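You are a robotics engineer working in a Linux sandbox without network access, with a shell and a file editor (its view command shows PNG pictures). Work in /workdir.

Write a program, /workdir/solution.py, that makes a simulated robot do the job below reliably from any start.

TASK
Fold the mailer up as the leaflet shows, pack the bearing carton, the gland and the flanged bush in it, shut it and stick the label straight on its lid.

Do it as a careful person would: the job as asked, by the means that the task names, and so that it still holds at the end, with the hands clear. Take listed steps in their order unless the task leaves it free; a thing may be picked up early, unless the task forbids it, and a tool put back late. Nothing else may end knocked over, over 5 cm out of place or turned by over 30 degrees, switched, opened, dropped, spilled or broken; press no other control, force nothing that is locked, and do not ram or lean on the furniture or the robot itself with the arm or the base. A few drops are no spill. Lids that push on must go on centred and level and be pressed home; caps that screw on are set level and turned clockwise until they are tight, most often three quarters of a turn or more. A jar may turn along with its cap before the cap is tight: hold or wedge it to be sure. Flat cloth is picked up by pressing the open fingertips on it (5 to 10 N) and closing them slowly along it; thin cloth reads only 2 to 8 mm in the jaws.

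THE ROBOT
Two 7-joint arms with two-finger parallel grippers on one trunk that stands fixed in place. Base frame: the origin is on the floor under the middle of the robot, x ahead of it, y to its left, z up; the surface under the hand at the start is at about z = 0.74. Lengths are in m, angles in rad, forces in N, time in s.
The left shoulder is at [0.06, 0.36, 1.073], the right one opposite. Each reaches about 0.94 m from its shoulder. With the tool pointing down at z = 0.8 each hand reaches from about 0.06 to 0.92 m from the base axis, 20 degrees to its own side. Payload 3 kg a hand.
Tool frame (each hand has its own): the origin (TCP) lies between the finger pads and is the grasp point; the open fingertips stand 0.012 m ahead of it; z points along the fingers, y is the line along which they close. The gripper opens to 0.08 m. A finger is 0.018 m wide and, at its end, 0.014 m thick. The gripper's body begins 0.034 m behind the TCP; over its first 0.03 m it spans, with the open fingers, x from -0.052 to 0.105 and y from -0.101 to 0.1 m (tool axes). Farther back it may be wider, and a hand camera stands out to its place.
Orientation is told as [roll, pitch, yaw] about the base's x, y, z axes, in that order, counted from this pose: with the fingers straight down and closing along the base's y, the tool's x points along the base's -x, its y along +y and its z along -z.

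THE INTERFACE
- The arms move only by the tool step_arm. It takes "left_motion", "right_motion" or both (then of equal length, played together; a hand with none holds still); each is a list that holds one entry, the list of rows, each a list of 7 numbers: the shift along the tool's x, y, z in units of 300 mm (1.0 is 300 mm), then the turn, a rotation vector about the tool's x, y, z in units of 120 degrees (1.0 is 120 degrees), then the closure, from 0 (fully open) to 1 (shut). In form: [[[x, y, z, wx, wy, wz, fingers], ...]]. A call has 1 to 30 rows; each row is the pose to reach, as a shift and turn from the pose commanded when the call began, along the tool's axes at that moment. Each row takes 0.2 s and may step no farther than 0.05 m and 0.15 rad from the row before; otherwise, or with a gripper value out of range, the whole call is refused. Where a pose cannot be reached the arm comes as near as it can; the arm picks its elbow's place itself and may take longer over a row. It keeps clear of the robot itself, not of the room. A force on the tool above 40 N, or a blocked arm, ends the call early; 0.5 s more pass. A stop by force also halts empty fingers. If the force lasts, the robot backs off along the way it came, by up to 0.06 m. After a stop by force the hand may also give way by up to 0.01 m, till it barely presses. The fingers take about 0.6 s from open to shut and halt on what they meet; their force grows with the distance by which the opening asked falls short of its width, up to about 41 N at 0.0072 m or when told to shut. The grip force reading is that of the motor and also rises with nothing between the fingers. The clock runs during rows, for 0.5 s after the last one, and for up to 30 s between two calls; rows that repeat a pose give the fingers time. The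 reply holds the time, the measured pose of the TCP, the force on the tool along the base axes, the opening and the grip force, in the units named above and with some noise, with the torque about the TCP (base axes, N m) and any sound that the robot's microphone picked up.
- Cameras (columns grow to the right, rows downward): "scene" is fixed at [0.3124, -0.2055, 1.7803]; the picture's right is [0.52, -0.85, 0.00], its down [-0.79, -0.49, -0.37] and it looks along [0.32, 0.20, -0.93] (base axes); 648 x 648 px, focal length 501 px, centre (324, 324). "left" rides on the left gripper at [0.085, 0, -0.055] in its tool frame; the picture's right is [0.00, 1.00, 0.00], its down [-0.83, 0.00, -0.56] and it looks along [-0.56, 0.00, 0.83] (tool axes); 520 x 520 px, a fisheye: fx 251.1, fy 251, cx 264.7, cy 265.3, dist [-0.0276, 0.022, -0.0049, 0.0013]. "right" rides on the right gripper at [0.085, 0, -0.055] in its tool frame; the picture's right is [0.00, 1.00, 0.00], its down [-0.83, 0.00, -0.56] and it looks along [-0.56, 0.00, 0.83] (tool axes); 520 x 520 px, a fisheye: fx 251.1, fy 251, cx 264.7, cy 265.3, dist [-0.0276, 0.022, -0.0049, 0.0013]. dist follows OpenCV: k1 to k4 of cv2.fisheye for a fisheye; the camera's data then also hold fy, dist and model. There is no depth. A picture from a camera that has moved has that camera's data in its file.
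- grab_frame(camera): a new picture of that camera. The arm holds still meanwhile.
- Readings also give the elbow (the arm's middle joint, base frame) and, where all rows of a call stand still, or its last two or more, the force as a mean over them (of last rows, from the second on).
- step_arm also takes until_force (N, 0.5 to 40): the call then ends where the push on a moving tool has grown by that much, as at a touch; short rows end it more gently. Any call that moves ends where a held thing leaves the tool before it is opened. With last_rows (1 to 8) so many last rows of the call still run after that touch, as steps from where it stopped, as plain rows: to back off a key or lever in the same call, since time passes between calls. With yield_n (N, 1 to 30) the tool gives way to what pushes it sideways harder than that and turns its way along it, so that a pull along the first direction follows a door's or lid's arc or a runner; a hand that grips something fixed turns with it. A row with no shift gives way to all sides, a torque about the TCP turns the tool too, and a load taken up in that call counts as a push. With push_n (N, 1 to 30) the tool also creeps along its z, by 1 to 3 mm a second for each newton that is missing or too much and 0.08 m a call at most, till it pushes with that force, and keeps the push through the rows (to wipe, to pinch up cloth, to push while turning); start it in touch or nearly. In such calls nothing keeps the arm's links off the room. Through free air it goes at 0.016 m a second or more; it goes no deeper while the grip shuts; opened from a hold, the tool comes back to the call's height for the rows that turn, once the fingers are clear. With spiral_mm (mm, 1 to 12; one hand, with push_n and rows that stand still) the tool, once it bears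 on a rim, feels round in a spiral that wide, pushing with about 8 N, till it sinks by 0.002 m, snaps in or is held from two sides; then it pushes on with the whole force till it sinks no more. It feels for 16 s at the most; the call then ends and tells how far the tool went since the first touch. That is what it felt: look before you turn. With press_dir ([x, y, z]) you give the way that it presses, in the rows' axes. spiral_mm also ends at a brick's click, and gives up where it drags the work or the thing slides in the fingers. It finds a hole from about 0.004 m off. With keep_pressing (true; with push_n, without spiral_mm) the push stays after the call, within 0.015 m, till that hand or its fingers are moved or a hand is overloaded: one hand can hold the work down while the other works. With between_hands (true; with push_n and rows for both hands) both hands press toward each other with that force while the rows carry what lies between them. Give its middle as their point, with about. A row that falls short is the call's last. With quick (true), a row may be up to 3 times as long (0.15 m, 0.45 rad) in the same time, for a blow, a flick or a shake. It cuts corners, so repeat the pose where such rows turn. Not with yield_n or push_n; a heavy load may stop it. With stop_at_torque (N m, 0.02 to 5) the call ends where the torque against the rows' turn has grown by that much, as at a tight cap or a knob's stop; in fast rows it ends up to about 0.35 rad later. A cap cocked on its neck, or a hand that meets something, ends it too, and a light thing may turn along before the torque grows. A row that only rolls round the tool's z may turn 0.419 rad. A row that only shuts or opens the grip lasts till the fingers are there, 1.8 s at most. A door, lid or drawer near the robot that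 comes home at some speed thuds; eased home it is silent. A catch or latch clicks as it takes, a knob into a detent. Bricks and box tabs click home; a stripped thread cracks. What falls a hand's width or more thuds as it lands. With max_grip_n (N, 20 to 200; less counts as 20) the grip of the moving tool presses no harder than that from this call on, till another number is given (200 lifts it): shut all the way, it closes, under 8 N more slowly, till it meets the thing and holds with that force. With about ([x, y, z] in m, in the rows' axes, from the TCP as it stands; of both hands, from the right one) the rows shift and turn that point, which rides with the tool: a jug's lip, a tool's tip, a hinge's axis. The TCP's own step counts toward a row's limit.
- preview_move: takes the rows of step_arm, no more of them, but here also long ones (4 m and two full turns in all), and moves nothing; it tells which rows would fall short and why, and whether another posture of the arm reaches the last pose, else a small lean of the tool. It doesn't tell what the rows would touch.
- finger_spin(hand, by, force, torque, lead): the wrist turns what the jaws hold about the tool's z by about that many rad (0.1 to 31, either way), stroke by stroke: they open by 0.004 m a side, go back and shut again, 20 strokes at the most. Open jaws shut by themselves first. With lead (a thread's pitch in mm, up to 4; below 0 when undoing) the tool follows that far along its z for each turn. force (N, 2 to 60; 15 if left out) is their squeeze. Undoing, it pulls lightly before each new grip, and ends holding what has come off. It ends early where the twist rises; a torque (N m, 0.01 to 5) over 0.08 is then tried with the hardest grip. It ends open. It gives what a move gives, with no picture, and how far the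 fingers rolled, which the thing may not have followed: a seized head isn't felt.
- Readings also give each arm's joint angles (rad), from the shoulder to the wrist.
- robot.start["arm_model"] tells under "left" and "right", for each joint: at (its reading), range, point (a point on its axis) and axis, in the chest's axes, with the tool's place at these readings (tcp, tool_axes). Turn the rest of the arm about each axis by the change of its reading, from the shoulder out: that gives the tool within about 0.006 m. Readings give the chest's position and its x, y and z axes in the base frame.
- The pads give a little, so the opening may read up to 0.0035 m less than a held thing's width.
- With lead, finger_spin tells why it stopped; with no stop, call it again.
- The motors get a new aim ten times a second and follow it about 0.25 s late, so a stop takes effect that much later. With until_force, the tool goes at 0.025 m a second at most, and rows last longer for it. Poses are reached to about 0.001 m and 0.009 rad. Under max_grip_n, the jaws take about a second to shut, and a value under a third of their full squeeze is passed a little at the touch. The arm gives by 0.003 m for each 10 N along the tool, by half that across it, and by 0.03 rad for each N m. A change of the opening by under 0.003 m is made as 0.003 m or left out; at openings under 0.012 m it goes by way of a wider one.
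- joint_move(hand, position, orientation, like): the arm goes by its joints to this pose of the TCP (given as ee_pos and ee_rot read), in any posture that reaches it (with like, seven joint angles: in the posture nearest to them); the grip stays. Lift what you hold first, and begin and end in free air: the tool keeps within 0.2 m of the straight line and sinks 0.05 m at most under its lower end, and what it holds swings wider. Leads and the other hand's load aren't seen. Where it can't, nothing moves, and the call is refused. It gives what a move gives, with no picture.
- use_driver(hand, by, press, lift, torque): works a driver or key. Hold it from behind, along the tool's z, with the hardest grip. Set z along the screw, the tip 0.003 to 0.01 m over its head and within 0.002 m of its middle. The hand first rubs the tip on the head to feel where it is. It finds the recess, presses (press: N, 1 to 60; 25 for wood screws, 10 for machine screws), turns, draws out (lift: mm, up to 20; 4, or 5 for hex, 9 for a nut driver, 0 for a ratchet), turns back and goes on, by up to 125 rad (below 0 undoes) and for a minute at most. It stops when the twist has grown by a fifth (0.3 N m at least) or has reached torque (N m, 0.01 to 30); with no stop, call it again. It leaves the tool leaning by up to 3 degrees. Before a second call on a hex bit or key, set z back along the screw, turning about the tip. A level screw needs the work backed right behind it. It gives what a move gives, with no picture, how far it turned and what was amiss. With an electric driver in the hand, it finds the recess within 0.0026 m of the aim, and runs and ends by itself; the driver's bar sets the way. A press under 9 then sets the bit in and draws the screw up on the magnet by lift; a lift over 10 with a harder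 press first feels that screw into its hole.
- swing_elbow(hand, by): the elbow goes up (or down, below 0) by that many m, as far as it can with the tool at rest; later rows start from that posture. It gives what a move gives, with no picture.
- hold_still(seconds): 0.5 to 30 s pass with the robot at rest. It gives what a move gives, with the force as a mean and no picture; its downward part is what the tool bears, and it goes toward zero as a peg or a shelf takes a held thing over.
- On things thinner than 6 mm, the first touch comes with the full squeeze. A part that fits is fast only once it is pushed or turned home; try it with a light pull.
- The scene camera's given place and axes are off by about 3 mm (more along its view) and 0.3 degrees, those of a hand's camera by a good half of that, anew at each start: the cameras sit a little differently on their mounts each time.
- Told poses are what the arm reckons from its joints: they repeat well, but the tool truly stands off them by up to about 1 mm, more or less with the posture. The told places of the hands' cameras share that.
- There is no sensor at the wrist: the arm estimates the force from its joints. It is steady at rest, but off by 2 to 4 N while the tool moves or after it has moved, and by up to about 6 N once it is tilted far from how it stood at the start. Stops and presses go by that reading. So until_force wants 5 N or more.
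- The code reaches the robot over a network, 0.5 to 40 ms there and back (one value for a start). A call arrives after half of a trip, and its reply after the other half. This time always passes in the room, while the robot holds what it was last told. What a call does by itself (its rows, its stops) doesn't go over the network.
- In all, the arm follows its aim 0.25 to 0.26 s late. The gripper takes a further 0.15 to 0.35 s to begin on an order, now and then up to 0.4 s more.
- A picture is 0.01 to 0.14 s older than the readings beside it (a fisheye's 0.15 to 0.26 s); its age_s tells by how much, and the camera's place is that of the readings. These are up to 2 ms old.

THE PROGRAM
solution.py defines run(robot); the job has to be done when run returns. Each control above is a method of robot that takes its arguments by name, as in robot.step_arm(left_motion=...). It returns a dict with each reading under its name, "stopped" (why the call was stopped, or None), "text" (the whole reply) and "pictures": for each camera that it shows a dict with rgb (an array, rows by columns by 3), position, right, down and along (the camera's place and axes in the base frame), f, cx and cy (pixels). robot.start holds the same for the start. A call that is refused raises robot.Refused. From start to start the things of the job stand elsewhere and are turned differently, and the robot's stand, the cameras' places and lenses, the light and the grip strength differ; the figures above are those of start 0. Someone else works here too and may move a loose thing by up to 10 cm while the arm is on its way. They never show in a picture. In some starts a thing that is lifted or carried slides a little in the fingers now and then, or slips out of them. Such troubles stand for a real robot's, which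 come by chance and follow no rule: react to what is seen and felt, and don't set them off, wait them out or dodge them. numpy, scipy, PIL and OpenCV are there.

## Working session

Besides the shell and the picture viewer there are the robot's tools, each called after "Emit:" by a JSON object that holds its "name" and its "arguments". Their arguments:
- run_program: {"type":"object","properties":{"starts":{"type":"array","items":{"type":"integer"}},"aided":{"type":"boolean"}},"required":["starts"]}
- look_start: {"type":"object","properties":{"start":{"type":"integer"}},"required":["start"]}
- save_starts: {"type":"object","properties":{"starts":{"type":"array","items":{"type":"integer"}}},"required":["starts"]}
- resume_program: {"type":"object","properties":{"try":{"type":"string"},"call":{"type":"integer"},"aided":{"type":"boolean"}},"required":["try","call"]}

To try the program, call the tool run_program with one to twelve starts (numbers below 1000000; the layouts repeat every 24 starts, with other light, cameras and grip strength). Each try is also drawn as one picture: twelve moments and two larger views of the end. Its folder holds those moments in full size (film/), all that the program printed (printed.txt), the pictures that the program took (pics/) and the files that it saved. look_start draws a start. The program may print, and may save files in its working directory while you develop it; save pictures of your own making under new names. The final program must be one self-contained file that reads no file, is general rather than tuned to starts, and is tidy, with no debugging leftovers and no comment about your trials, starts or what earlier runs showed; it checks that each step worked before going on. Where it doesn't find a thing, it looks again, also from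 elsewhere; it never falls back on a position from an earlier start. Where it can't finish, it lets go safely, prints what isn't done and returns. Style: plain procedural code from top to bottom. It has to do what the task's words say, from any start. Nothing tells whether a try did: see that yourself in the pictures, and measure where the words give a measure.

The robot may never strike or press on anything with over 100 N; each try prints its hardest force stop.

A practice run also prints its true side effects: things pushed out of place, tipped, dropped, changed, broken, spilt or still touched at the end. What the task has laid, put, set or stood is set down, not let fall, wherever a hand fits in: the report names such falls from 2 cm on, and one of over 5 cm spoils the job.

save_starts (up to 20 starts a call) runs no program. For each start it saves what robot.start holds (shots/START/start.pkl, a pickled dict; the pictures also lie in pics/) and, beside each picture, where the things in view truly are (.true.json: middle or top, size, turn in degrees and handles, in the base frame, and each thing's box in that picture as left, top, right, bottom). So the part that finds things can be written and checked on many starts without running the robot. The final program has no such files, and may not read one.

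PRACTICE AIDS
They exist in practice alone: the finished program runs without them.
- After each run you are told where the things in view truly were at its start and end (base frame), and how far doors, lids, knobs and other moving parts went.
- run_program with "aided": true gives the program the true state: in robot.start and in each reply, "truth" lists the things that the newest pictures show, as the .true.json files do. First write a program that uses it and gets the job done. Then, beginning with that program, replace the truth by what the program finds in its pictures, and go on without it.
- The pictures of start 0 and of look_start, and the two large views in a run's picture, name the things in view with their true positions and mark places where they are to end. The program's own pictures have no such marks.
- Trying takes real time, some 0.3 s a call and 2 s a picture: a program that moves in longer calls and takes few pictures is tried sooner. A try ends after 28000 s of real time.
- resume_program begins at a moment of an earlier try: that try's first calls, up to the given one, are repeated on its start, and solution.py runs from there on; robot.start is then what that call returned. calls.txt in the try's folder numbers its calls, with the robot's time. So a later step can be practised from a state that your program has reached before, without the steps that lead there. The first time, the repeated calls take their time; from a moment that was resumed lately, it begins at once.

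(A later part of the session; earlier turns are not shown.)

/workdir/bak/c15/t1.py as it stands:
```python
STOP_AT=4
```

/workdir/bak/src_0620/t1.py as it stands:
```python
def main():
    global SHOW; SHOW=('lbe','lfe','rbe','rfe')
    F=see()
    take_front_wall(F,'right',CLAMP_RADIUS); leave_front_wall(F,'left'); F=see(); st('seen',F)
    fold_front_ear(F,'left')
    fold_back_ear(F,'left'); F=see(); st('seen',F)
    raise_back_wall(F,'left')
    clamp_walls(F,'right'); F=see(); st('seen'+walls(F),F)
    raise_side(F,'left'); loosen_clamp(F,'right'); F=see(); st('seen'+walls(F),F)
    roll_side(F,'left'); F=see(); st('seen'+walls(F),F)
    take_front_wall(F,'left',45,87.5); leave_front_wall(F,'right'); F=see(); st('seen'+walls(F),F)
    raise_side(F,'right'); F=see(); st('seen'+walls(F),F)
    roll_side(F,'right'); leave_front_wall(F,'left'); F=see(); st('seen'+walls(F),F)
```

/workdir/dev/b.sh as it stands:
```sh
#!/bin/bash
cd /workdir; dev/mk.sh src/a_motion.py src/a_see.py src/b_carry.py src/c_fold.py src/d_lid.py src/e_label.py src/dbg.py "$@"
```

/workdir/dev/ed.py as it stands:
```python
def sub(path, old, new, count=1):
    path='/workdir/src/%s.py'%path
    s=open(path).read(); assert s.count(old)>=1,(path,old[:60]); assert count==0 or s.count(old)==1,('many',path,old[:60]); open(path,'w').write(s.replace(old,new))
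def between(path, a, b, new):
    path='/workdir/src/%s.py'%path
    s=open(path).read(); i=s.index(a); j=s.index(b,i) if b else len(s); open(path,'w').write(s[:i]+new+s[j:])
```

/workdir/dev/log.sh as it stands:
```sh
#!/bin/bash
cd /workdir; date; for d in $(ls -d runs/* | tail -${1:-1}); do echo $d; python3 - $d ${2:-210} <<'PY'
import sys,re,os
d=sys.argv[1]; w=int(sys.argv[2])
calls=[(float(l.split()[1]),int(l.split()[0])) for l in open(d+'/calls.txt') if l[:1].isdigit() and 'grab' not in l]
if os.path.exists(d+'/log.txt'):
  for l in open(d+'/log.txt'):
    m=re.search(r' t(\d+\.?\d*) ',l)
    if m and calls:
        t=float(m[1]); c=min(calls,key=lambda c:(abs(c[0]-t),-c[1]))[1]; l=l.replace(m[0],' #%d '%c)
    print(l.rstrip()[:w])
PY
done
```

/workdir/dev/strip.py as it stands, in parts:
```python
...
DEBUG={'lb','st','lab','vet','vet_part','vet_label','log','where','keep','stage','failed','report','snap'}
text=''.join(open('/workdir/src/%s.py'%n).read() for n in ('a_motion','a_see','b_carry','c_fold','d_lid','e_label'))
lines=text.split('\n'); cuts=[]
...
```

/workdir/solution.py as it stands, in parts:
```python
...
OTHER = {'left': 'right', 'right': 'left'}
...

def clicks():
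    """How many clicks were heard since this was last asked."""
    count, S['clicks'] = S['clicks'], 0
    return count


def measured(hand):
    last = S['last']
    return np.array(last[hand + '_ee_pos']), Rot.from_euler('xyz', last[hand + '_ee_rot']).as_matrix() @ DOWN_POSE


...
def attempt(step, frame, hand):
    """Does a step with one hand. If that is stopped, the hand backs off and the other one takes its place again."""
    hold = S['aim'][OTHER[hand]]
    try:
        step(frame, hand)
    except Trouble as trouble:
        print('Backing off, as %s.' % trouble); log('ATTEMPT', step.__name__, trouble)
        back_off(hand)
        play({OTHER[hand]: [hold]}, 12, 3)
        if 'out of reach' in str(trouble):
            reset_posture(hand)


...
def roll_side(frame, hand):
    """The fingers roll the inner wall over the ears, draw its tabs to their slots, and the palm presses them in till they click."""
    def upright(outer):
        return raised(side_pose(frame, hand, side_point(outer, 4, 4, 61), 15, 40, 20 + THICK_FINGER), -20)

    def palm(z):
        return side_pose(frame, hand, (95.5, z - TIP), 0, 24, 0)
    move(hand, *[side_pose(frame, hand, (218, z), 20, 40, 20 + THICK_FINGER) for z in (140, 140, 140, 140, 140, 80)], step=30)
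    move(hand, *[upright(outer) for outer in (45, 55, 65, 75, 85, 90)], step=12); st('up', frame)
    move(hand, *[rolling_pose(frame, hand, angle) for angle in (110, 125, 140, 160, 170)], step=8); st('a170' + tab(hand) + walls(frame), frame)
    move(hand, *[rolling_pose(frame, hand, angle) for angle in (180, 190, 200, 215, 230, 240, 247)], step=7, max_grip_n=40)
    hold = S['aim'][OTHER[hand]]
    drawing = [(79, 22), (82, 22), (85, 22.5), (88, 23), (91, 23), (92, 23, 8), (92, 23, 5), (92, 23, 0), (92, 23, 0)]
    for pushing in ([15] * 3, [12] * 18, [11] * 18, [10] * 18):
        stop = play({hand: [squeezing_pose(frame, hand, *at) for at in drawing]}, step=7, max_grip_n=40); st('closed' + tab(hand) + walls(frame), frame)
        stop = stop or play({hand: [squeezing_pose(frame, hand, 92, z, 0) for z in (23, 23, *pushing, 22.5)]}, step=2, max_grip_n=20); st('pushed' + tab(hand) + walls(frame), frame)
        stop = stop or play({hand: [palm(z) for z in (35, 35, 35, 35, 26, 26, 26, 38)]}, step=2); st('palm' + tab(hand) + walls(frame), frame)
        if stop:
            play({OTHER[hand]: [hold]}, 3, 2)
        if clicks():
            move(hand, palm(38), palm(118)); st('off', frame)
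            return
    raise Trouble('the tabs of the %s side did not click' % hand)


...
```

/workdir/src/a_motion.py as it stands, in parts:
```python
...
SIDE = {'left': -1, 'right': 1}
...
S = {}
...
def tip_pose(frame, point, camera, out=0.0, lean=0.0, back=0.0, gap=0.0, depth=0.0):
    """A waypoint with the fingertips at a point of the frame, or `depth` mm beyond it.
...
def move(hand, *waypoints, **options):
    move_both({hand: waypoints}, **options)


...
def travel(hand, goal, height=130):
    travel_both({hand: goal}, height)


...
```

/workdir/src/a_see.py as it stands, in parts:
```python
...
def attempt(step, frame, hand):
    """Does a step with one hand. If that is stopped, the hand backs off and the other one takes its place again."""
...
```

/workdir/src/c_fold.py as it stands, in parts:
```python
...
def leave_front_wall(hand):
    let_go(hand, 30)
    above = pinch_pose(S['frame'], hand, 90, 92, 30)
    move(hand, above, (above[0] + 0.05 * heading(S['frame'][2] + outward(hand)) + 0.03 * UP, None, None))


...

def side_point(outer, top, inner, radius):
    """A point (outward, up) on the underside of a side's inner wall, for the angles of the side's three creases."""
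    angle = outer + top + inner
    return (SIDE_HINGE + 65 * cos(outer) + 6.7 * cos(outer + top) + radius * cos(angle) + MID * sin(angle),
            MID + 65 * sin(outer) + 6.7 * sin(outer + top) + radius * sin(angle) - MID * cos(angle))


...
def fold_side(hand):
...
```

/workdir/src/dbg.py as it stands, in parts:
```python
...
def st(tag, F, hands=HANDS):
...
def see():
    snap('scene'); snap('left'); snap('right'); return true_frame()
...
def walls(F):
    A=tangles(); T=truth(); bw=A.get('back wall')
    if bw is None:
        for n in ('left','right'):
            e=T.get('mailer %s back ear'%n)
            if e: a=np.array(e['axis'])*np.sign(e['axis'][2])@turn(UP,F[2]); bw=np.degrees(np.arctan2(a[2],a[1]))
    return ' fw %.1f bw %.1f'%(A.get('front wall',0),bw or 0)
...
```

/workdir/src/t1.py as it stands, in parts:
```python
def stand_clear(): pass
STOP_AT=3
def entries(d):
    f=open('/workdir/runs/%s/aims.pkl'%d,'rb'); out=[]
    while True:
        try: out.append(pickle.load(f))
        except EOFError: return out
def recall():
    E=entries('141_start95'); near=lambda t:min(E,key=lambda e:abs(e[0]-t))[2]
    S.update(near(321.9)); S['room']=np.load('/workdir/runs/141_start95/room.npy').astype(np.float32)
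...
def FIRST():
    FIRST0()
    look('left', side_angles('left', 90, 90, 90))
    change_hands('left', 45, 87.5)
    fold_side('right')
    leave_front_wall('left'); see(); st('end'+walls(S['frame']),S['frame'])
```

Emit:
{"name": "resume_program", "arguments": {"try": "141_start95", "call": 184, "aided": true}}

```text
start 95: the program ran to its end; ended at 454 s after 68 calls; force stops 1, the hardest at 40 N; side effects: sp box front is still touched; picture: runs/146_start95/film.png
truly, at the start (base frame, m): mailer middle [0.43, -0.171, 0.741], turned -68.0 degrees; bearing carton middle [0.467, 0.119, 0.748], turned 156.0 degrees; mailer inside top [0.433, -0.17, 0.743], turned -68.0 degrees; gland middle [0.359, 0.158, 0.748], turned -62.0 degrees; flanged bush middle [0.305, 0.226, 0.749], turned -11.0 degrees; label middle [0.496, -0.522, 0.815], turned -87.0 degrees; mailer left lid wing middle [0.555, 0.001, 0.741], turned to 0.0 degrees (shut 90.0, open 0.0); mailer left back ear middle [0.467, -0.025, 0.741], turned to 0.0 degrees (shut 90.0, open 0.0); mailer right back ear middle [0.559, -0.249, 0.741], turned to 0.0 degrees (shut 90.0, open 0.0); mailer right inner wall middle [0.507, -0.358, 0.741], turned to 0.0 degrees (shut 90.0, open 0.0); mailer right wall top middle [0.493, -0.326, 0.741], turned to 0.0 degrees (shut 90.0, open 0.0); label feeder middle [0.539, -0.52, 0.777], turned -87.0 degrees; mailer right lid wing middle [0.64, -0.204, 0.741], turned to 0.0 degrees (shut 90.0, open 0.0); mailer right outer wall middle [0.48, -0.292, 0.741], turned to -0.0 degrees (shut 90.0, open 0.0); mailer tuck flap middle [0.677, -0.069, 0.741], turned to -0.0 degrees (shut 90.0, open 0.0); mailer lid middle [0.597, -0.102, 0.741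], turned to -0.0 degrees (shut 90.0, open 0.0)
truly, at the end (base frame, m): mailer middle [0.48, 0.091, 0.742], turned -90.0 degrees; bearing carton middle [0.63, 0.34, 0.748], turned 178.0 degrees; mailer inside top [0.484, 0.091, 0.743], turned -90.0 degrees; gland middle [0.391, 0.479, 0.748], turned -10.0 degrees; flanged bush middle [0.552, 0.42, 0.749], turned 25.0 degrees; label middle [0.496, -0.522, 0.815], turned -87.0 degrees; mailer left front ear middle [0.447, 0.187, 0.774], turned to 89.5 degrees (shut 90.0, open 0.0); mailer left inner wall middle [0.48, 0.183, 0.775], turned to 90.9 degrees (shut 90.0, open 0.0); mailer left outer wall middle [0.48, 0.19, 0.774], turned to 89.6 degrees (shut 90.0, open 0.0); mailer left wall top middle [0.48, 0.187, 0.807], turned to 88.5 degrees (shut 90.0, open 0.0); mailer front wall middle [0.42, 0.092, 0.774], turned to 87.9 degrees (shut 90.0, open 0.0); mailer left back ear middle [0.515, 0.186, 0.775], turned to 89.5 degrees (shut 90.0, open 0.0); mailer back wall middle [0.541, 0.091, 0.774], turned to 86.2 degrees (shut 90.0, open 0.0); mailer left lid wing middle [0.548, 0.202, 0.865], turned to 1.3 degrees (shut 90.0, open 0.0); mailer right lid wing middle [0.546, -0.02, 0.864], turned to 1.3 degrees (shut 90.0, open 0.0); mailer lid middle [0.547, 0.091, 0.864], turned to -0.6 degrees (shut 90.0, open 0.0)
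truly, parts that move: mailer left lid wing turns from 90 (shut) to 0 (open) degrees: 0 at the start, 0 to 1.3 on the way, 1.3 at the end; mailer left back ear turns from 90 (shut) to 0 (open) degrees: 0 at the start, 0 to 90 on the way, 89.5 at the end; mailer right back ear turns from 90 (shut) to 0 (open) degrees: 0 at the start, 0 to 90.1 on the way, 73.3 at the end; mailer right inner wall turns from 90 (shut) to 0 (open) degrees: 0 at the start, -0.8 to 6.1 on the way, 0 at the end; mailer right wall top turns from 90 (shut) to 0 (open) degrees: 0 at the start, 0 to 51.2 on the way, 31.7 at the end; mailer right lid wing turns from 90 (shut) to 0 (open) degrees: 0 at the start, 0 to 1.3 on the way, 1.3 at the end; mailer right outer wall turns from 90 (shut) to 0 (open) degrees: -0 at the start, -0 to 14.2 on the way, 6 at the end; mailer tuck flap turns from 90 (shut) to 0 (open) degrees: -0 at the start, -0 to -0 on the way, -0 at the end
Stopped, as the right side did not rise. Not done: first, packing the parts, shutting the lid, sticking the label on.
```

```bash
cd /workdir && dev/log.sh 1 200
```

```text
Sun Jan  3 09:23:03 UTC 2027
runs/146_start95
after stop [89.7 69.6 106.7 tabX 87.8 z 3.0] fw 82.8 bw 82.6 #188 L(-93.2 -5.4 36.7) F(-1 -0 0) g14.4 R(75.6 -57.4 34.3) F(-0 0 2) g7.9 M(0.6 4.4 0.6)
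restored [89.7 69.6 106.7 tabX 87.8 z 3.0] fw 84.6 bw 82.6 #190 L(-93.2 -5.6 36.6) F(-1 -1 -1) g14.4 R(76.7 -56.3 34.3) F(-1 3 12) g7.9 M(0.6 4.1 0.7)
closed [90.3 67.2 112.8 tabX 92.1 z 3.1] fw 85.3 bw 82.6 #191 L(-96.1 -5.5 36.4) F(2 -2 3) g10.4 R(76.3 -57.7 33.9) F(-2 -0 12) g7.9 M(-1.0 3.1 0.1)
pushed [90.3 68.8 111.2 tabX 92.0 z 2.9] fw 85.3 bw 82.7 #192 L(-96.3 -5.4 36.2) F(4 -2 1) g10.4 R(76.4 -57.8 33.9) F(-2 0 11) g7.9 M(-1.3 3.2 0.2)
palm [89.1 78.8 90.2 tabX 79.2 z 3.3] fw 85.4 bw 83.0 #193 L(-95.1 -5.5 37.3) F(2 -1 -3) g23.8 R(76.8 -57.7 33.9) F(-0 0 11) g7.9 M(-1.3 3.0 0.2)
closed [90.1 68.5 111.5 tabX 92.1 z 2.9] fw 85.0 bw 82.7 #194 L(-96.5 -5.3 36.2) F(3 -1 1) g10.4 R(76.7 -57.8 33.8) F(-1 0 10) g7.9 M(-1.4 3.1 0.3)
pushed [90.4 81.4 99.0 tabX 92.1 z 1.5] fw 85.2 bw 83.9 #196 L(-96.6 -5.6 35.3) F(1 1 0) g10.8 R(76.7 -57.7 33.7) F(-0 -0 12) g7.9 M(-1.4 2.6 0.5)
palm [89.5 88.5 90.8 tabX 90.8 z 0.7] fw 85.5 bw 86.2 #197 L(-95.3 -5.6 38.1) F(0 -2 -1) g23.8 R(76.6 -57.5 33.6) F(-1 1 11) g7.9 M(-1.4 2.5 0.4)
off #198 L(-96.2 -6.1 117.9) F(0 0 -2) g23.8 R(76.6 -57.4 33.6) F(-1 1 10) g7.9 M(-1.4 2.4 0.4)
v01 l #201 fit 1 err(0.1 0.0 -0.2) moved 3.7 fw=90/86 rfe=88/76 rbe=88/69
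taken #212 L(-75.2 -60.6 46.6) F(-0 1 -1) g2.9 R(78.5 -59.4 34.1) F(-1 3 12) g7.9 M(0.7 0.7 -0.3)
v02 r #223 fit 1 err(1.7 0.0 -0.1) moved 1.4
tipped #226 L(-82.9 -60.7 48.4) F(-0 -0 -2) g2.9 R(216.7 -5.7 59.8) F(1 -0 0) g79.9 M(-5.3 -0.2 0.1) tilt7
under #227 L(-82.6 -60.2 49.0) F(-0 -1 -3) g2.9 R(194.1 -5.5 56.8) F(1 1 1) g79.9 M(-5.0 -0.2 0.1) tilt7
level #228 L(-77.4 -60.3 46.1) F(1 -1 -1) g2.9 R(185.8 -4.7 67.8) F(0 0 0) g79.9 M(-2.2 0.5 0.5)
raised #229 L(-77.4 -60.1 46.8) F(1 -1 2) g2.9 R(57.8 -4.7 119.9) F(-0 -0 -0) g79.9 M(-1.4 0.9 0.2) tilt3
rest #230 L(-77.4 -60.3 46.8) F(1 -1 3) g2.9 R(202.6 -5.0 183.9) F(0 1 1) g79.9 M(-1.1 0.3 0.3) tilt3
v03 r #232 fit 12/5/5 err(-3.1 1.0 0.5) moved 3.8  VISION OFF
tipped #235 L(-79.0 -60.7 49.0) F(0 -0 -0) g2.9 R(215.9 -5.1 59.6) F(1 1 2) g79.9 M(0.1 -2.0 -1.1) tilt9
under #236 L(-79.5 -60.0 48.8) F(-1 -1 -3) g2.9 R(194.3 -5.0 57.4) F(2 1 3) g79.9 M(-0.5 -1.7 -1.3) tilt7
level #237 L(-73.7 -60.1 46.1) F(0 -0 -1) g2.9 R(186.5 -5.1 67.7) F(0 0 0) g79.9 M(3.3 -1.2 -1.1)
raised #238 L(-73.6 -60.2 46.1) F(0 1 -0) g2.9 R(58.3 -4.3 120.3) F(1 -0 -0) g79.9 M(3.1 -1.1 -0.8)
rest #239 L(-73.6 -60.1 46.1) F(-0 0 -1) g2.9 R(201.6 -5.1 184.2) F(-0 0 0) g79.9 M(3.2 -1.2 -0.9)
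v04 r #241 fit 56/2/8 err(0.0 0.1 -0.7) moved 5.5 rwt=7/? riw=7/?
tipped #244 L(-80.0 -61.8 48.8) F(-0 -0 -2) g2.9 R(216.1 -5.3 59.8) F(0 0 1) g79.9 M(-3.4 -0.7 0.7) tilt7
under #245 L(-80.8 -60.8 48.5) F(-2 -0 -3) g2.9 R(194.5 -5.3 57.2) F(1 2 2) g79.9 M(-4.2 -0.0 0.5) tilt6
level #246 L(-75.7 -60.8 46.4) F(-0 0 -2) g2.9 R(185.5 -5.2 67.9) F(-0 0 1) g79.9 M(-0.8 0.5 0.7)
raised #247 L(-74.5 -61.4 46.2) F(-0 1 -1) g2.9 R(57.7 -4.4 119.5) F(-2 -0 0) g79.9 M(0.1 -0.2 0.8)
rest #248 L(-74.6 -61.2 46.1) F(-0 1 -2) g2.9 R(202.4 -5.2 184.7) F(-0 0 1) g79.9 M(0.4 -0.0 0.6)
v05 r #250 fit 13/2/3 err(0.4 -0.0 -0.9) moved 2.2 rwt=8/? riw=8/?
TROUBLE the right side did not rise
trouble #250 L(-75.1 -61.3 46.1) F(-0 1 -1) g2.9 R(179.3 -24.2 231.5) F(-1 1 -0) g79.9 M(-0.4 0.0 0.9)
```

```bash
cd /workdir && python3 - <<'E'
import sys; sys.path.insert(0,'dev')
from ed import *
sub('c_fold','''def side_point(outer, top''','''def square_ears(frame, hand):
    """Nudges both standing ears in: one that has swung out over the side would keep it from rising."""
    strokes = [tip_pose(frame, (SIDE[hand] * x, y, 45), -90, -90, lean) for y, lean in ((-18, 0), (14, 20)) for x in (150, 104, 104, 150)]
    travel(hand, strokes[0], 130)
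    move(hand, *strokes, step=12); st('squared', frame)


def side_point(outer, top''')
sub('c_fold',"""    fold_side('right')""","""    attempt(square_ears, S['frame'], 'right')
    fold_side('right')""")
open('src/t1.py','w').write('''
def stand_clear(): pass
STOP_AT=3
SHOW=('rfe','rbe','row','rlw','lid')
def FIRST():
    attempt(square_ears, S['frame'], 'right'); see(); st('seen',S['frame'])
    fold_side('right')
    leave_front_wall('left'); see(); st('end'+walls(S['frame']),S['frame'])
''')
E
dev/b.sh src/t1.py; sed -n 222,225p runs/146_start95/calls.txt
```

```text
222 405.5 s step_arm
223 406.5 s hold_still
224 406.5 s grab_frame
225 409.1 s step_arm
```

Emit:
{"name": "resume_program", "arguments": {"try": "146_start95", "call": 224, "aided": true}}

```text
start 95: the program crashed; ended at 407 s after 0 calls; force stops 1, the hardest at 40 N; side effects: sp box front is still touched; picture: runs/147_start95/film.png
truly, at the start (base frame, m): mailer middle [0.43, -0.171, 0.741], turned -68.0 degrees; bearing carton middle [0.467, 0.119, 0.748], turned 156.0 degrees; mailer inside top [0.433, -0.17, 0.743], turned -68.0 degrees; gland middle [0.359, 0.158, 0.748], turned -62.0 degrees; flanged bush middle [0.305, 0.226, 0.749], turned -11.0 degrees; label middle [0.496, -0.522, 0.815], turned -87.0 degrees; mailer left lid wing middle [0.555, 0.001, 0.741], turned to 0.0 degrees (shut 90.0, open 0.0); mailer left back ear middle [0.467, -0.025, 0.741], turned to 0.0 degrees (shut 90.0, open 0.0); mailer right back ear middle [0.559, -0.249, 0.741], turned to 0.0 degrees (shut 90.0, open 0.0); mailer right inner wall middle [0.507, -0.358, 0.741], turned to 0.0 degrees (shut 90.0, open 0.0); mailer right wall top middle [0.493, -0.326,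 0.741], turned to 0.0 degrees (shut 90.0, open 0.0); label feeder middle [0.539, -0.52, 0.777], turned -87.0 degrees; mailer right lid wing middle [0.64, -0.204, 0.741], turned to 0.0 degrees (shut 90.0, open 0.0); mailer right outer wall middle [0.48, -0.292, 0.741], turned to -0.0 degrees (shut 90.0, open 0.0); mailer tuck flap middle [0.677, -0.069, 0.741], turned to -0.0 degrees (shut 90.0, open 0.0); mailer lid middle [0.597, -0.102, 0.741], turned to -0.0 degrees (shut 90.0, open 0.0)
truly, at the end (base frame, m): mailer middle [0.48, 0.091, 0.742], turned -90.0 degrees; bearing carton middle [0.63, 0.34, 0.748], turned 178.0 degrees; mailer inside top [0.484, 0.091, 0.743], turned -90.0 degrees; gland middle [0.391, 0.479, 0.748], turned -10.0 degrees; flanged bush middle [0.552, 0.42, 0.749], turned 25.0 degrees; label middle [0.496, -0.522, 0.815], turned -87.0 degrees; mailer left front ear middle [0.447, 0.187, 0.774], turned to 89.5 degrees (shut 90.0, open 0.0); mailer left inner wall middle [0.481, 0.183, 0.775], turned to 90.8 degrees (shut 90.0, open 0.0); mailer left outer wall middle [0.481, 0.19, 0.774], turned to 89.6 degrees (shut 90.0, open 0.0); mailer left wall top middle [0.481, 0.187, 0.807], turned to 88.5 degrees (shut 90.0, open 0.0); mailer front wall middle [0.42, 0.092, 0.774], turned to 87.8 degrees (shut 90.0, open 0.0); mailer left back ear middle [0.515, 0.186, 0.774], turned to 89.5 degrees (shut 90.0, open 0.0); mailer back wall middle [0.541, 0.091, 0.774], turned to 86.4 degrees (shut 90.0, open 0.0); mailer left lid wing middle [0.547, 0.202, 0.864], turned to 1.3 degrees (shut 90.0, open 0.0); mailer right lid wing middle [0.546, -0.02, 0.864], turned to 1.3 degrees (shut 90.0, open 0.0); mailer lid middle [0.547, 0.091, 0.864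], turned to -0.6 degrees (shut 90.0, open 0.0)
truly, parts that move: mailer left lid wing turns from 90 (shut) to 0 (open) degrees: 0 at the start, 0 to 1.3 on the way, 1.3 at the end; mailer left back ear turns from 90 (shut) to 0 (open) degrees: 0 at the start, 0 to 90 on the way, 89.5 at the end; mailer right back ear turns from 90 (shut) to 0 (open) degrees: 0 at the start, 0 to 90.1 on the way, 70.5 at the end; mailer right inner wall turns from 90 (shut) to 0 (open) degrees: 0 at the start, 0 to 0.1 on the way, 0.1 at the end; mailer right wall top turns from 90 (shut) to 0 (open) degrees: 0 at the start, 0 to 0.4 on the way, 0.4 at the end; mailer right lid wing turns from 90 (shut) to 0 (open) degrees: 0 at the start, 0 to 1.3 on the way, 1.3 at the end; mailer right outer wall turns from 90 (shut) to 0 (open) degrees: -0 at the start, -0 to 0.6 on the way, 0.6 at the end; mailer tuck flap turns from 90 (shut) to 0 (open) degrees: -0 at the start, -0 to -0 on the way, -0 at the end
Traceback (most recent call last):
  File "solution.py", line 1554, in run
    ('packing the parts', pack), ('shutting the lid', shut), ('sticking the label on', stick_label)]; steps = resumed(steps)
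                                                                                                              ~~~~~~~^^^^^^^
  File "solution.py", line 1638, in resumed
    recall(); steps=steps[len(steps)-S['todo']:]
    ~~~~~~^^
  File "solution.py", line 1630, in recall
    S.update(best); S.setdefault("folds",dict(S["angles"])); S['room']=np.load(os.path.dirname(path)+'/room.npy').astype(np.float32); np.save('room.npy',S['room'].astype(np.float16)); return
                                                                       ~~~~~~~^^^^^^^^^^^^^^^^^^^^^^^^^^^^^^^^^^^
FileNotFoundError: [Errno 2] No such file or directory: '/workdir/runs/146_start95/room.npy'
```

```bash
cd /workdir && dev/log.sh 1 200
```

```text
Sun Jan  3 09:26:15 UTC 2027
runs/147_start95
```

```bash
cd /workdir && cp runs/141_start95/room.npy runs/146_start95/
```

```text
(no output)
```

Emit:
{"name": "resume_program", "arguments": {"try": "146_start95", "call": 224, "aided": true}}

```text
start 95: the program ran to its end; ended at 462 s after 34 calls; force stops 0; side effects: none; picture: runs/148_start95/film.png
truly, at the start (base frame, m): mailer middle [0.43, -0.171, 0.741], turned -68.0 degrees; bearing carton middle [0.467, 0.119, 0.748], turned 156.0 degrees; mailer inside top [0.433, -0.17, 0.743], turned -68.0 degrees; gland middle [0.359, 0.158, 0.748], turned -62.0 degrees; flanged bush middle [0.305, 0.226, 0.749], turned -11.0 degrees; label middle [0.496, -0.522, 0.815], turned -87.0 degrees; mailer left lid wing middle [0.555, 0.001, 0.741], turned to 0.0 degrees (shut 90.0, open 0.0); mailer left back ear middle [0.467, -0.025, 0.741], turned to 0.0 degrees (shut 90.0, open 0.0); mailer right back ear middle [0.559, -0.249, 0.741], turned to 0.0 degrees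 (shut 90.0, open 0.0); mailer right inner wall middle [0.507, -0.358, 0.741], turned to 0.0 degrees (shut 90.0, open 0.0); mailer right wall top middle [0.493, -0.326, 0.741], turned to 0.0 degrees (shut 90.0, open 0.0); label feeder middle [0.539, -0.52, 0.777], turned -87.0 degrees; mailer right lid wing middle [0.64, -0.204, 0.741], turned to 0.0 degrees (shut 90.0, open 0.0); mailer right outer wall middle [0.48, -0.292, 0.741], turned to -0.0 degrees (shut 90.0, open 0.0); mailer tuck flap middle [0.677, -0.069, 0.741], turned to -0.0 degrees (shut 90.0, open 0.0); mailer lid middle [0.597, -0.102, 0.741], turned to -0.0 degrees (shut 90.0, open 0.0)
truly, at the end (base frame, m): mailer middle [0.479, 0.091, 0.741], turned -90.0 degrees; bearing carton middle [0.63, 0.34, 0.748], turned 178.0 degrees; mailer inside top [0.483, 0.091, 0.743], turned -90.0 degrees; flanged bush middle [0.552, 0.42, 0.749], turned 25.0 degrees; label middle [0.496, -0.522, 0.815], turned -87.0 degrees; mailer left wall top middle [0.48, 0.187, 0.807], turned to 88.5 degrees (shut 90.0, open 0.0); mailer left outer wall middle [0.48, 0.19, 0.774], turned to 89.6 degrees (shut 90.0, open 0.0); mailer left inner wall middle [0.48, 0.183, 0.775], turned to 90.9 degrees (shut 90.0, open 0.0); mailer left lid wing middle [0.541, 0.202, 0.865], turned to 1.2 degrees (shut 90.0, open 0.0); mailer front wall middle [0.42, 0.092, 0.774], turned to 88.9 degrees (shut 90.0, open 0.0); mailer right lid wing middle [0.539, -0.02, 0.864], turned to 1.3 degrees (shut 90.0, open 0.0); mailer lid middle [0.54, 0.091, 0.864], turned to -0.5 degrees (shut 90.0, open 0.0); mailer right wall top middle [0.479, -0.004, 0.807], turned to 88.8 degrees (shut 90.0, open 0.0); mailer back wall middle [0.539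, 0.091, 0.774], turned to 89.3 degrees (shut 90.0, open 0.0); mailer tuck flap middle [0.542, 0.091, 0.95], turned to 0.0 degrees (shut 90.0, open 0.0); mailer right outer wall middle [0.479, -0.007, 0.774], turned to 89.6 degrees (shut 90.0, open 0.0)
truly, parts that move: mailer left lid wing turns from 90 (shut) to 0 (open) degrees: 0 at the start, 0 to 1.3 on the way, 1.2 at the end; mailer left back ear turns from 90 (shut) to 0 (open) degrees: 0 at the start, 0 to 89.5 on the way, 89.5 at the end; mailer right back ear turns from 90 (shut) to 0 (open) degrees: 0 at the start, 0 to 90.3 on the way, 89.5 at the end; mailer right inner wall turns from 90 (shut) to 0 (open) degrees: 0 at the start, 0 to 109.7 on the way, 90.6 at the end; mailer right wall top turns from 90 (shut) to 0 (open) degrees: 0 at the start, 0 to 99 on the way, 88.8 at the end; mailer right lid wing turns from 90 (shut) to 0 (open) degrees: 0 at the start, 0 to 1.3 on the way, 1.3 at the end; mailer right outer wall turns from 90 (shut) to 0 (open) degrees: -0 at the start, -0 to 90.4 on the way, 89.6 at the end; mailer tuck flap turns from 90 (shut) to 0 (open) degrees: -0 at the start, -0 to -0 on the way, 0 at the end
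The mailer is folded, packed, shut and labelled.
```

```bash
cd /workdir && dev/log.sh 1 200
```

```text
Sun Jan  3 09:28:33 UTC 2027
runs/148_start95
squared #226 L(-75.5 -60.7 46.1) F(-1 -1 -2) g2.9 R(150.7 9.9 56.2) F(-1 -0 0) g0.0 M(0.5 -0.5 -0.2) rbe=90 rfe=88
seen #230 L(-75.5 -60.7 46.1) F(-0 -1 -2) g2.9 R(150.7 10.0 56.0) F(-1 0 0) g0.0 M(0.5 -0.5 -0.2) rbe=90 rfe=88
tipped #233 L(-81.0 -60.9 48.6) F(1 -1 -3) g2.9 R(216.4 -5.1 59.6) F(1 1 1) g79.6 M(-3.2 -0.8 -0.2) tilt7 rfe=88
under #234 L(-81.0 -60.9 48.7) F(0 -1 -3) g2.9 R(194.1 -5.7 57.4) F(-1 0 1) g79.6 M(-3.2 -0.6 -0.3) tilt7 rfe=88
level #235 L(-75.1 -60.8 46.5) F(1 -1 -1) g2.9 R(185.7 -4.9 67.5) F(0 1 1) g79.9 M(0.5 -0.7 0.0) rfe=88 row=14
raised #236 L(-75.2 -60.8 46.0) F(-1 -1 -2) g2.9 R(57.9 -4.7 119.9) F(1 -1 0) g79.9 M(0.2 -0.7 0.0) row=86
rest #237 L(-75.2 -60.8 46.0) F(1 -0 -3) g2.9 R(201.7 -5.2 185.2) F(-1 0 1) g79.6 M(0.5 -0.7 0.0)
v01 r #239 fit 1/2/54 err(1.3 -0.2 -0.2) moved 0.9
up #242 L(-76.7 -60.2 45.9) F(-1 -1 -3) g2.9 R(128.0 -5.3 116.0) F(1 -0 1) g39.6 M(-1.4 0.2 0.2) rfe=90 row=89
a170 [90.4 67.6 8.8 tabX 27.4 z 84.1] fw 87.9 bw 86.6 #243 L(-77.6 -60.4 46.0) F(-3 -2 -2) g2.9 R(98.0 -4.5 80.1) F(3 0 4) g39.6 M(-2.5 0.5 0.4) rbe=90 rfe=90 row=90
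closed [90.4 70.3 109.7 tabX 92.0 z 2.7] fw 87.2 bw 86.6 #245 L(-75.6 -60.4 45.6) F(5 -0 -6) g2.9 R(95.7 -4.3 38.4) F(-5 -0 7) g10.4 M(0.0 0.6 -0.1) rbe=90 rfe=90 row=90
pushed [90.4 79.5 100.8 tabX 92.1 z 1.7] fw 87.4 bw 87.1 #246 L(-75.5 -60.3 45.7) F(4 0 -4) g2.9 R(95.8 -4.3 37.2) F(-6 -1 7) g10.4 M(0.1 0.5 -0.1) rbe=90 rfe=90 row=90 heard: click, click
palm [89.6 88.8 90.6 tabX 90.9 z 0.7] fw 88.4 bw 90.0 #247 L(-76.5 -60.0 45.8) F(1 -1 -3) g2.9 R(96.6 -4.7 36.8) F(-1 0 -1) g24.5 M(-1.1 -0.3 -0.0) tilt1 rbe=90 rfe=90 row=90
off #248 L(-76.6 -59.8 45.8) F(1 -1 -2) g2.9 R(96.3 -5.3 117.3) F(-1 -0 -0) g24.5 M(-1.1 -0.0 -0.0) tilt1 rfe=90 row=90
v02 r #250 fit 1 err(1.2 1.6 0.3) moved 1.5
end fw 88.9 bw 89.3 #257 L(-125.4 -58.7 123.1) F(1 -2 -0) g29.9 R(179.8 -26.5 231.3) F(-0 -1 0) g79.9 M(-1.2 -0.9 -0.2) row=90
== STAGE done, 3 left #257 M(-1.2 -0.9 -0.2) row=90
```

```bash
cd /workdir && python3 - <<'E'
import sys; sys.path.insert(0,'dev')
from ed import *
sub('c_fold',"""    hold = S['aim'][OTHER[hand]]
    drawing =""","""    hold, clicks = S['aim'][OTHER[hand]], S['clicks']
    drawing =""")
sub('c_fold',"        if clicks():","        if S['clicks'] > clicks:")
between('a_motion','def clicks():','def measured','')
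E
grep -n "clicks" src/[a-e]*.py | cut -c1-140; python3 dev/strip.py; wc solution.py; grep -n "log(\|st(\|keep(\|vet\|lab(\|lb(\|where()\|open(" solution.py | grep -v "list(\|dist(\|twist" | head
```

```text
src/a_motion.py:77:    S['clicks'] += sum(line.count('click') for line in reply['text'].split('\n') if line.startswith('heard'))
src/a_motion.py:97:    S.update(robot=robot, last=dict(robot.start), aim={}, unsure=set(), clicks=0)
src/c_fold.py:258:    hold, clicks = S['aim'][OTHER[hand]], S['clicks']
src/c_fold.py:266:        if S['clicks'] > clicks:
undefined set()
unused set()
semicolons []
1556 lines; longest 163
 1555  9862 76387 solution.py
706:    def cost(spot):
846:    def cost(camera):
```

Emit:
{"name": "run_program", "arguments": {"starts": [119,132]}}

```text
start 119: the program ran to its end; ended at 513 s after 281 calls; force stops 0; side effects: none; picture: runs/149_start119/film.png
truly, at the start (base frame, m): mailer middle [0.43, -0.171, 0.741], turned -68.0 degrees; bearing carton middle [0.467, 0.119, 0.748], turned 156.0 degrees; mailer inside top [0.433, -0.17, 0.743], turned -68.0 degrees; gland middle [0.359, 0.158, 0.748], turned -62.0 degrees; flanged bush middle [0.305, 0.226, 0.749], turned -11.0 degrees; label middle [0.496, -0.522, 0.815], turned -87.0 degrees; mailer right back ear middle [0.559, -0.249, 0.741], turned to 0.0 degrees (shut 90.0, open 0.0); mailer right inner wall middle [0.507, -0.358, 0.741], turned to 0.0 degrees (shut 90.0, open 0.0); mailer right wall top middle [0.493, -0.326, 0.741], turned to 0.0 degrees (shut 90.0, open 0.0); mailer right lid wing middle [0.64, -0.204, 0.741], turned to 0.0 degrees (shut 90.0, open 0.0); mailer right outer wall middle [0.48, -0.292, 0.741], turned to -0.0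 degrees (shut 90.0, open 0.0); mailer left lid wing middle [0.555, 0.001, 0.741], turned to 0.0 degrees (shut 90.0, open 0.0); label feeder middle [0.539, -0.52, 0.777], turned -87.0 degrees; mailer left back ear middle [0.467, -0.025, 0.741], turned to 0.0 degrees (shut 90.0, open 0.0); mailer back wall middle [0.514, -0.136, 0.741], turned to -0.0 degrees (shut 90.0, open 0.0); mailer right front ear middle [0.393, -0.318, 0.741], turned to -0.0 degrees (shut 90.0, open 0.0)
truly, at the end (base frame, m): mailer middle [0.484, 0.118, 0.741], turned -91.0 degrees; bearing carton middle [0.631, 0.339, 0.748], turned 178.0 degrees; mailer inside top [0.488, 0.118, 0.743], turned -91.0 degrees; gland middle [0.461, 0.166, 0.751], turned -91.0 degrees; flanged bush middle [0.462, 0.067, 0.752], turned 25.0 degrees; label middle [0.496, -0.522, 0.815], turned -87.0 degrees; label feeder middle [0.539, -0.52, 0.777], turned -87.0 degrees; mailer left lid wing middle [0.545, 0.228, 0.865], turned to -0.2 degrees (shut 90.0, open 0.0); mailer left wall top middle [0.485, 0.213, 0.807], turned to 89.2 degrees (shut 90.0, open 0.0); mailer left outer wall middle [0.485, 0.216, 0.774], turned to 89.6 degrees (shut 90.0, open 0.0); mailer left inner wall middle [0.485, 0.209, 0.775], turned to 90.2 degrees (shut 90.0, open 0.0); mailer left back ear middle [0.518, 0.212, 0.773], turned to 89.5 degrees (shut 90.0, open 0.0); mailer tuck flap middle [0.543, 0.117, 0.95], turned to 0.0 degrees (shut 90.0, open 0.0); mailer lid middle [0.543, 0.117, 0.864], turned to 0.1 degrees (shut 90.0, open 0.0); mailer front wall middle [0.424, 0.119, 0.774], turned to 89.2 degrees (shut 90.0, open 0.0); mailer back wall middle [0.543, 0.117, 0.774], turned to 89.9 degrees (shut 90.0, open 0.0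)
truly, parts that move: mailer right back ear turns from 90 (shut) to 0 (open) degrees: 0 at the start, 0 to 172 on the way, 89.5 at the end; mailer right inner wall turns from 90 (shut) to 0 (open) degrees: 0 at the start, -0.1 to 110.9 on the way, 90.4 at the end; mailer right wall top turns from 90 (shut) to 0 (open) degrees: 0 at the start, -0.1 to 98.3 on the way, 89 at the end; mailer right lid wing turns from 90 (shut) to 0 (open) degrees: 0 at the start, 0 to 1.4 on the way, 1.3 at the end; mailer right outer wall turns from 90 (shut) to 0 (open) degrees: -0 at the start, -0 to 90.4 on the way, 89.6 at the end; mailer left lid wing turns from 90 (shut) to 0 (open) degrees: 0 at the start, -0.2 to 1.4 on the way, -0.2 at the end; mailer left back ear turns from 90 (shut) to 0 (open) degrees: 0 at the start, 0 to 172 on the way, 89.5 at the end; mailer back wall turns from 90 (shut) to 0 (open) degrees: -0 at the start, -0 to 92.3 on the way, 89.9 at the end
Stopped, as it found no way there; nothing moved. Not done: packing the parts, shutting the lid, sticking the label on.

start 132: the program ran to its end; ended at 594 s after 344 calls; force stops 2, the hardest at 40 N; side effects: none; picture: runs/149_start132/film.png
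truly, at the start (base frame, m): mailer middle [0.598, -0.088, 0.741], turned 118.0 degrees; bearing carton middle [0.499, 0.232, 0.748], turned -119.0 degrees; mailer inside top [0.595, -0.09, 0.743], turned 118.0 degrees; gland middle [0.769, 0.194, 0.748], turned 0.0 degrees; flanged bush middle [0.595, 0.238, 0.749], turned 178.0 degrees; label middle [0.578, -0.388, 0.815], turned -89.0 degrees; mailer back wall middle [0.518, -0.132, 0.741], turned to -0.0 degrees (shut 90.0, open 0.0); mailer lid middle [0.439, -0.174, 0.741], turned to -0.0 degrees (shut 90.0, open 0.0); mailer left lid wing middle [0.491, -0.272, 0.741], turned to 0.0 degrees (shut 90.0, open 0.0); mailer left back ear middle [0.576, -0.238, 0.741], turned to 0.0 degrees (shut 90.0, open 0.0); mailer tuck flap middle [0.363, -0.215, 0.741], turned to -0.0 degrees (shut 90.0, open 0.0); mailer left outer wall middle [0.66, -0.204, 0.741], turned to -0.0 degrees (shut 90.0, open 0.0); mailer left wall top middle [0.677, -0.235, 0.741], turned to 0.0 degrees (shut 90.0, open 0.0); mailer right lid wing middle [0.385, -0.077, 0.741], turned to 0.0 degrees (shut 90.0, open 0.0); mailer right back ear middle [0.461, -0.024, 0.741], turned to 0.0 degrees (shut 90.0, open 0.0); label feeder middle [0.621, -0.387, 0.777], turned -89.0 degrees
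truly, at the end (base frame, m): mailer middle [0.574, 0.104, 0.741], turned -118.0 degrees; bearing carton middle [0.682, 0.34, 0.748], turned -92.0 degrees; mailer inside top [0.577, 0.102, 0.743], turned -118.0 degrees; gland middle [0.578, 0.159, 0.751], turned 2.0 degrees; flanged bush middle [0.565, 0.238, 0.749], turned -157.0 degrees; label middle [0.578, -0.388, 0.815], turned -89.0 degrees; label feeder middle [0.621, -0.387, 0.777], turned -89.0 degrees; mailer left front ear middle [0.589, 0.203, 0.773], turned to 89.5 degrees (shut 90.0, open 0.0); mailer left wall top middle [0.618, 0.188, 0.807], turned to 89.1 degrees (shut 90.0, open 0.0); mailer left lid wing middle [0.678, 0.174, 0.865], turned to -1.5 degrees (shut 90.0, open 0.0); mailer left outer wall middle [0.62, 0.191, 0.774], turned to 89.6 degrees (shut 90.0, open 0.0); mailer left inner wall middle [0.616, 0.185, 0.775], turned to 90.3 degrees (shut 90.0, open 0.0); mailer front wall middle [0.522, 0.131, 0.774], turned to 89.9 degrees (shut 90.0, open 0.0); mailer tuck flap middle [0.626, 0.076, 0.95], turned to 0.0 degrees (shut 90.0, open 0.0); mailer lid middle [0.626, 0.076, 0.864], turned to 0.2 degrees (shut 90.0, open 0.0); mailer right lid wing middle [0.574, -0.022, 0.864], turned to 1.3 degrees (shut 90.0, open 0.0)
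truly, parts that move: mailer back wall turns from 90 (shut) to 0 (open) degrees: -0 at the start, -0 to 90.3 on the way, 89.9 at the end; mailer lid turns from 90 (shut) to 0 (open) degrees: -0 at the start, -0 to 0.2 on the way, 0.2 at the end; mailer left lid wing turns from 90 (shut) to 0 (open) degrees: 0 at the start, -1.5 to 1.4 on the way, -1.5 at the end; mailer left back ear turns from 90 (shut) to 0 (open) degrees: 0 at the start, 0 to 172 on the way, 89.5 at the end; mailer tuck flap turns from 90 (shut) to 0 (open) degrees: -0 at the start, -0 to -0 on the way, 0 at the end; mailer left outer wall turns from 90 (shut) to 0 (open) degrees: -0 at the start, -0 to 90.4 on the way, 89.6 at the end; mailer left wall top turns from 90 (shut) to 0 (open) degrees: 0 at the start, 0 to 98.4 on the way, 89.1 at the end; mailer right lid wing turns from 90 (shut) to 0 (open) degrees: 0 at the start, 0 to 1.4 on the way, 1.3 at the end
Backing off, as a move was stopped: stopped in row 4 (left hand): the force on the tool passed its limit at 40 N (the readings are from after the stop); the commanded pose is now the measured one.
Stopped, as a move was stopped: stopped in row 8 (left hand): the force on the tool passed its limit at 40 N (the readings are from after the stop); the commanded pose is now the measured one. Not done: packing the parts, shutting the lid, sticking the label on.
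```

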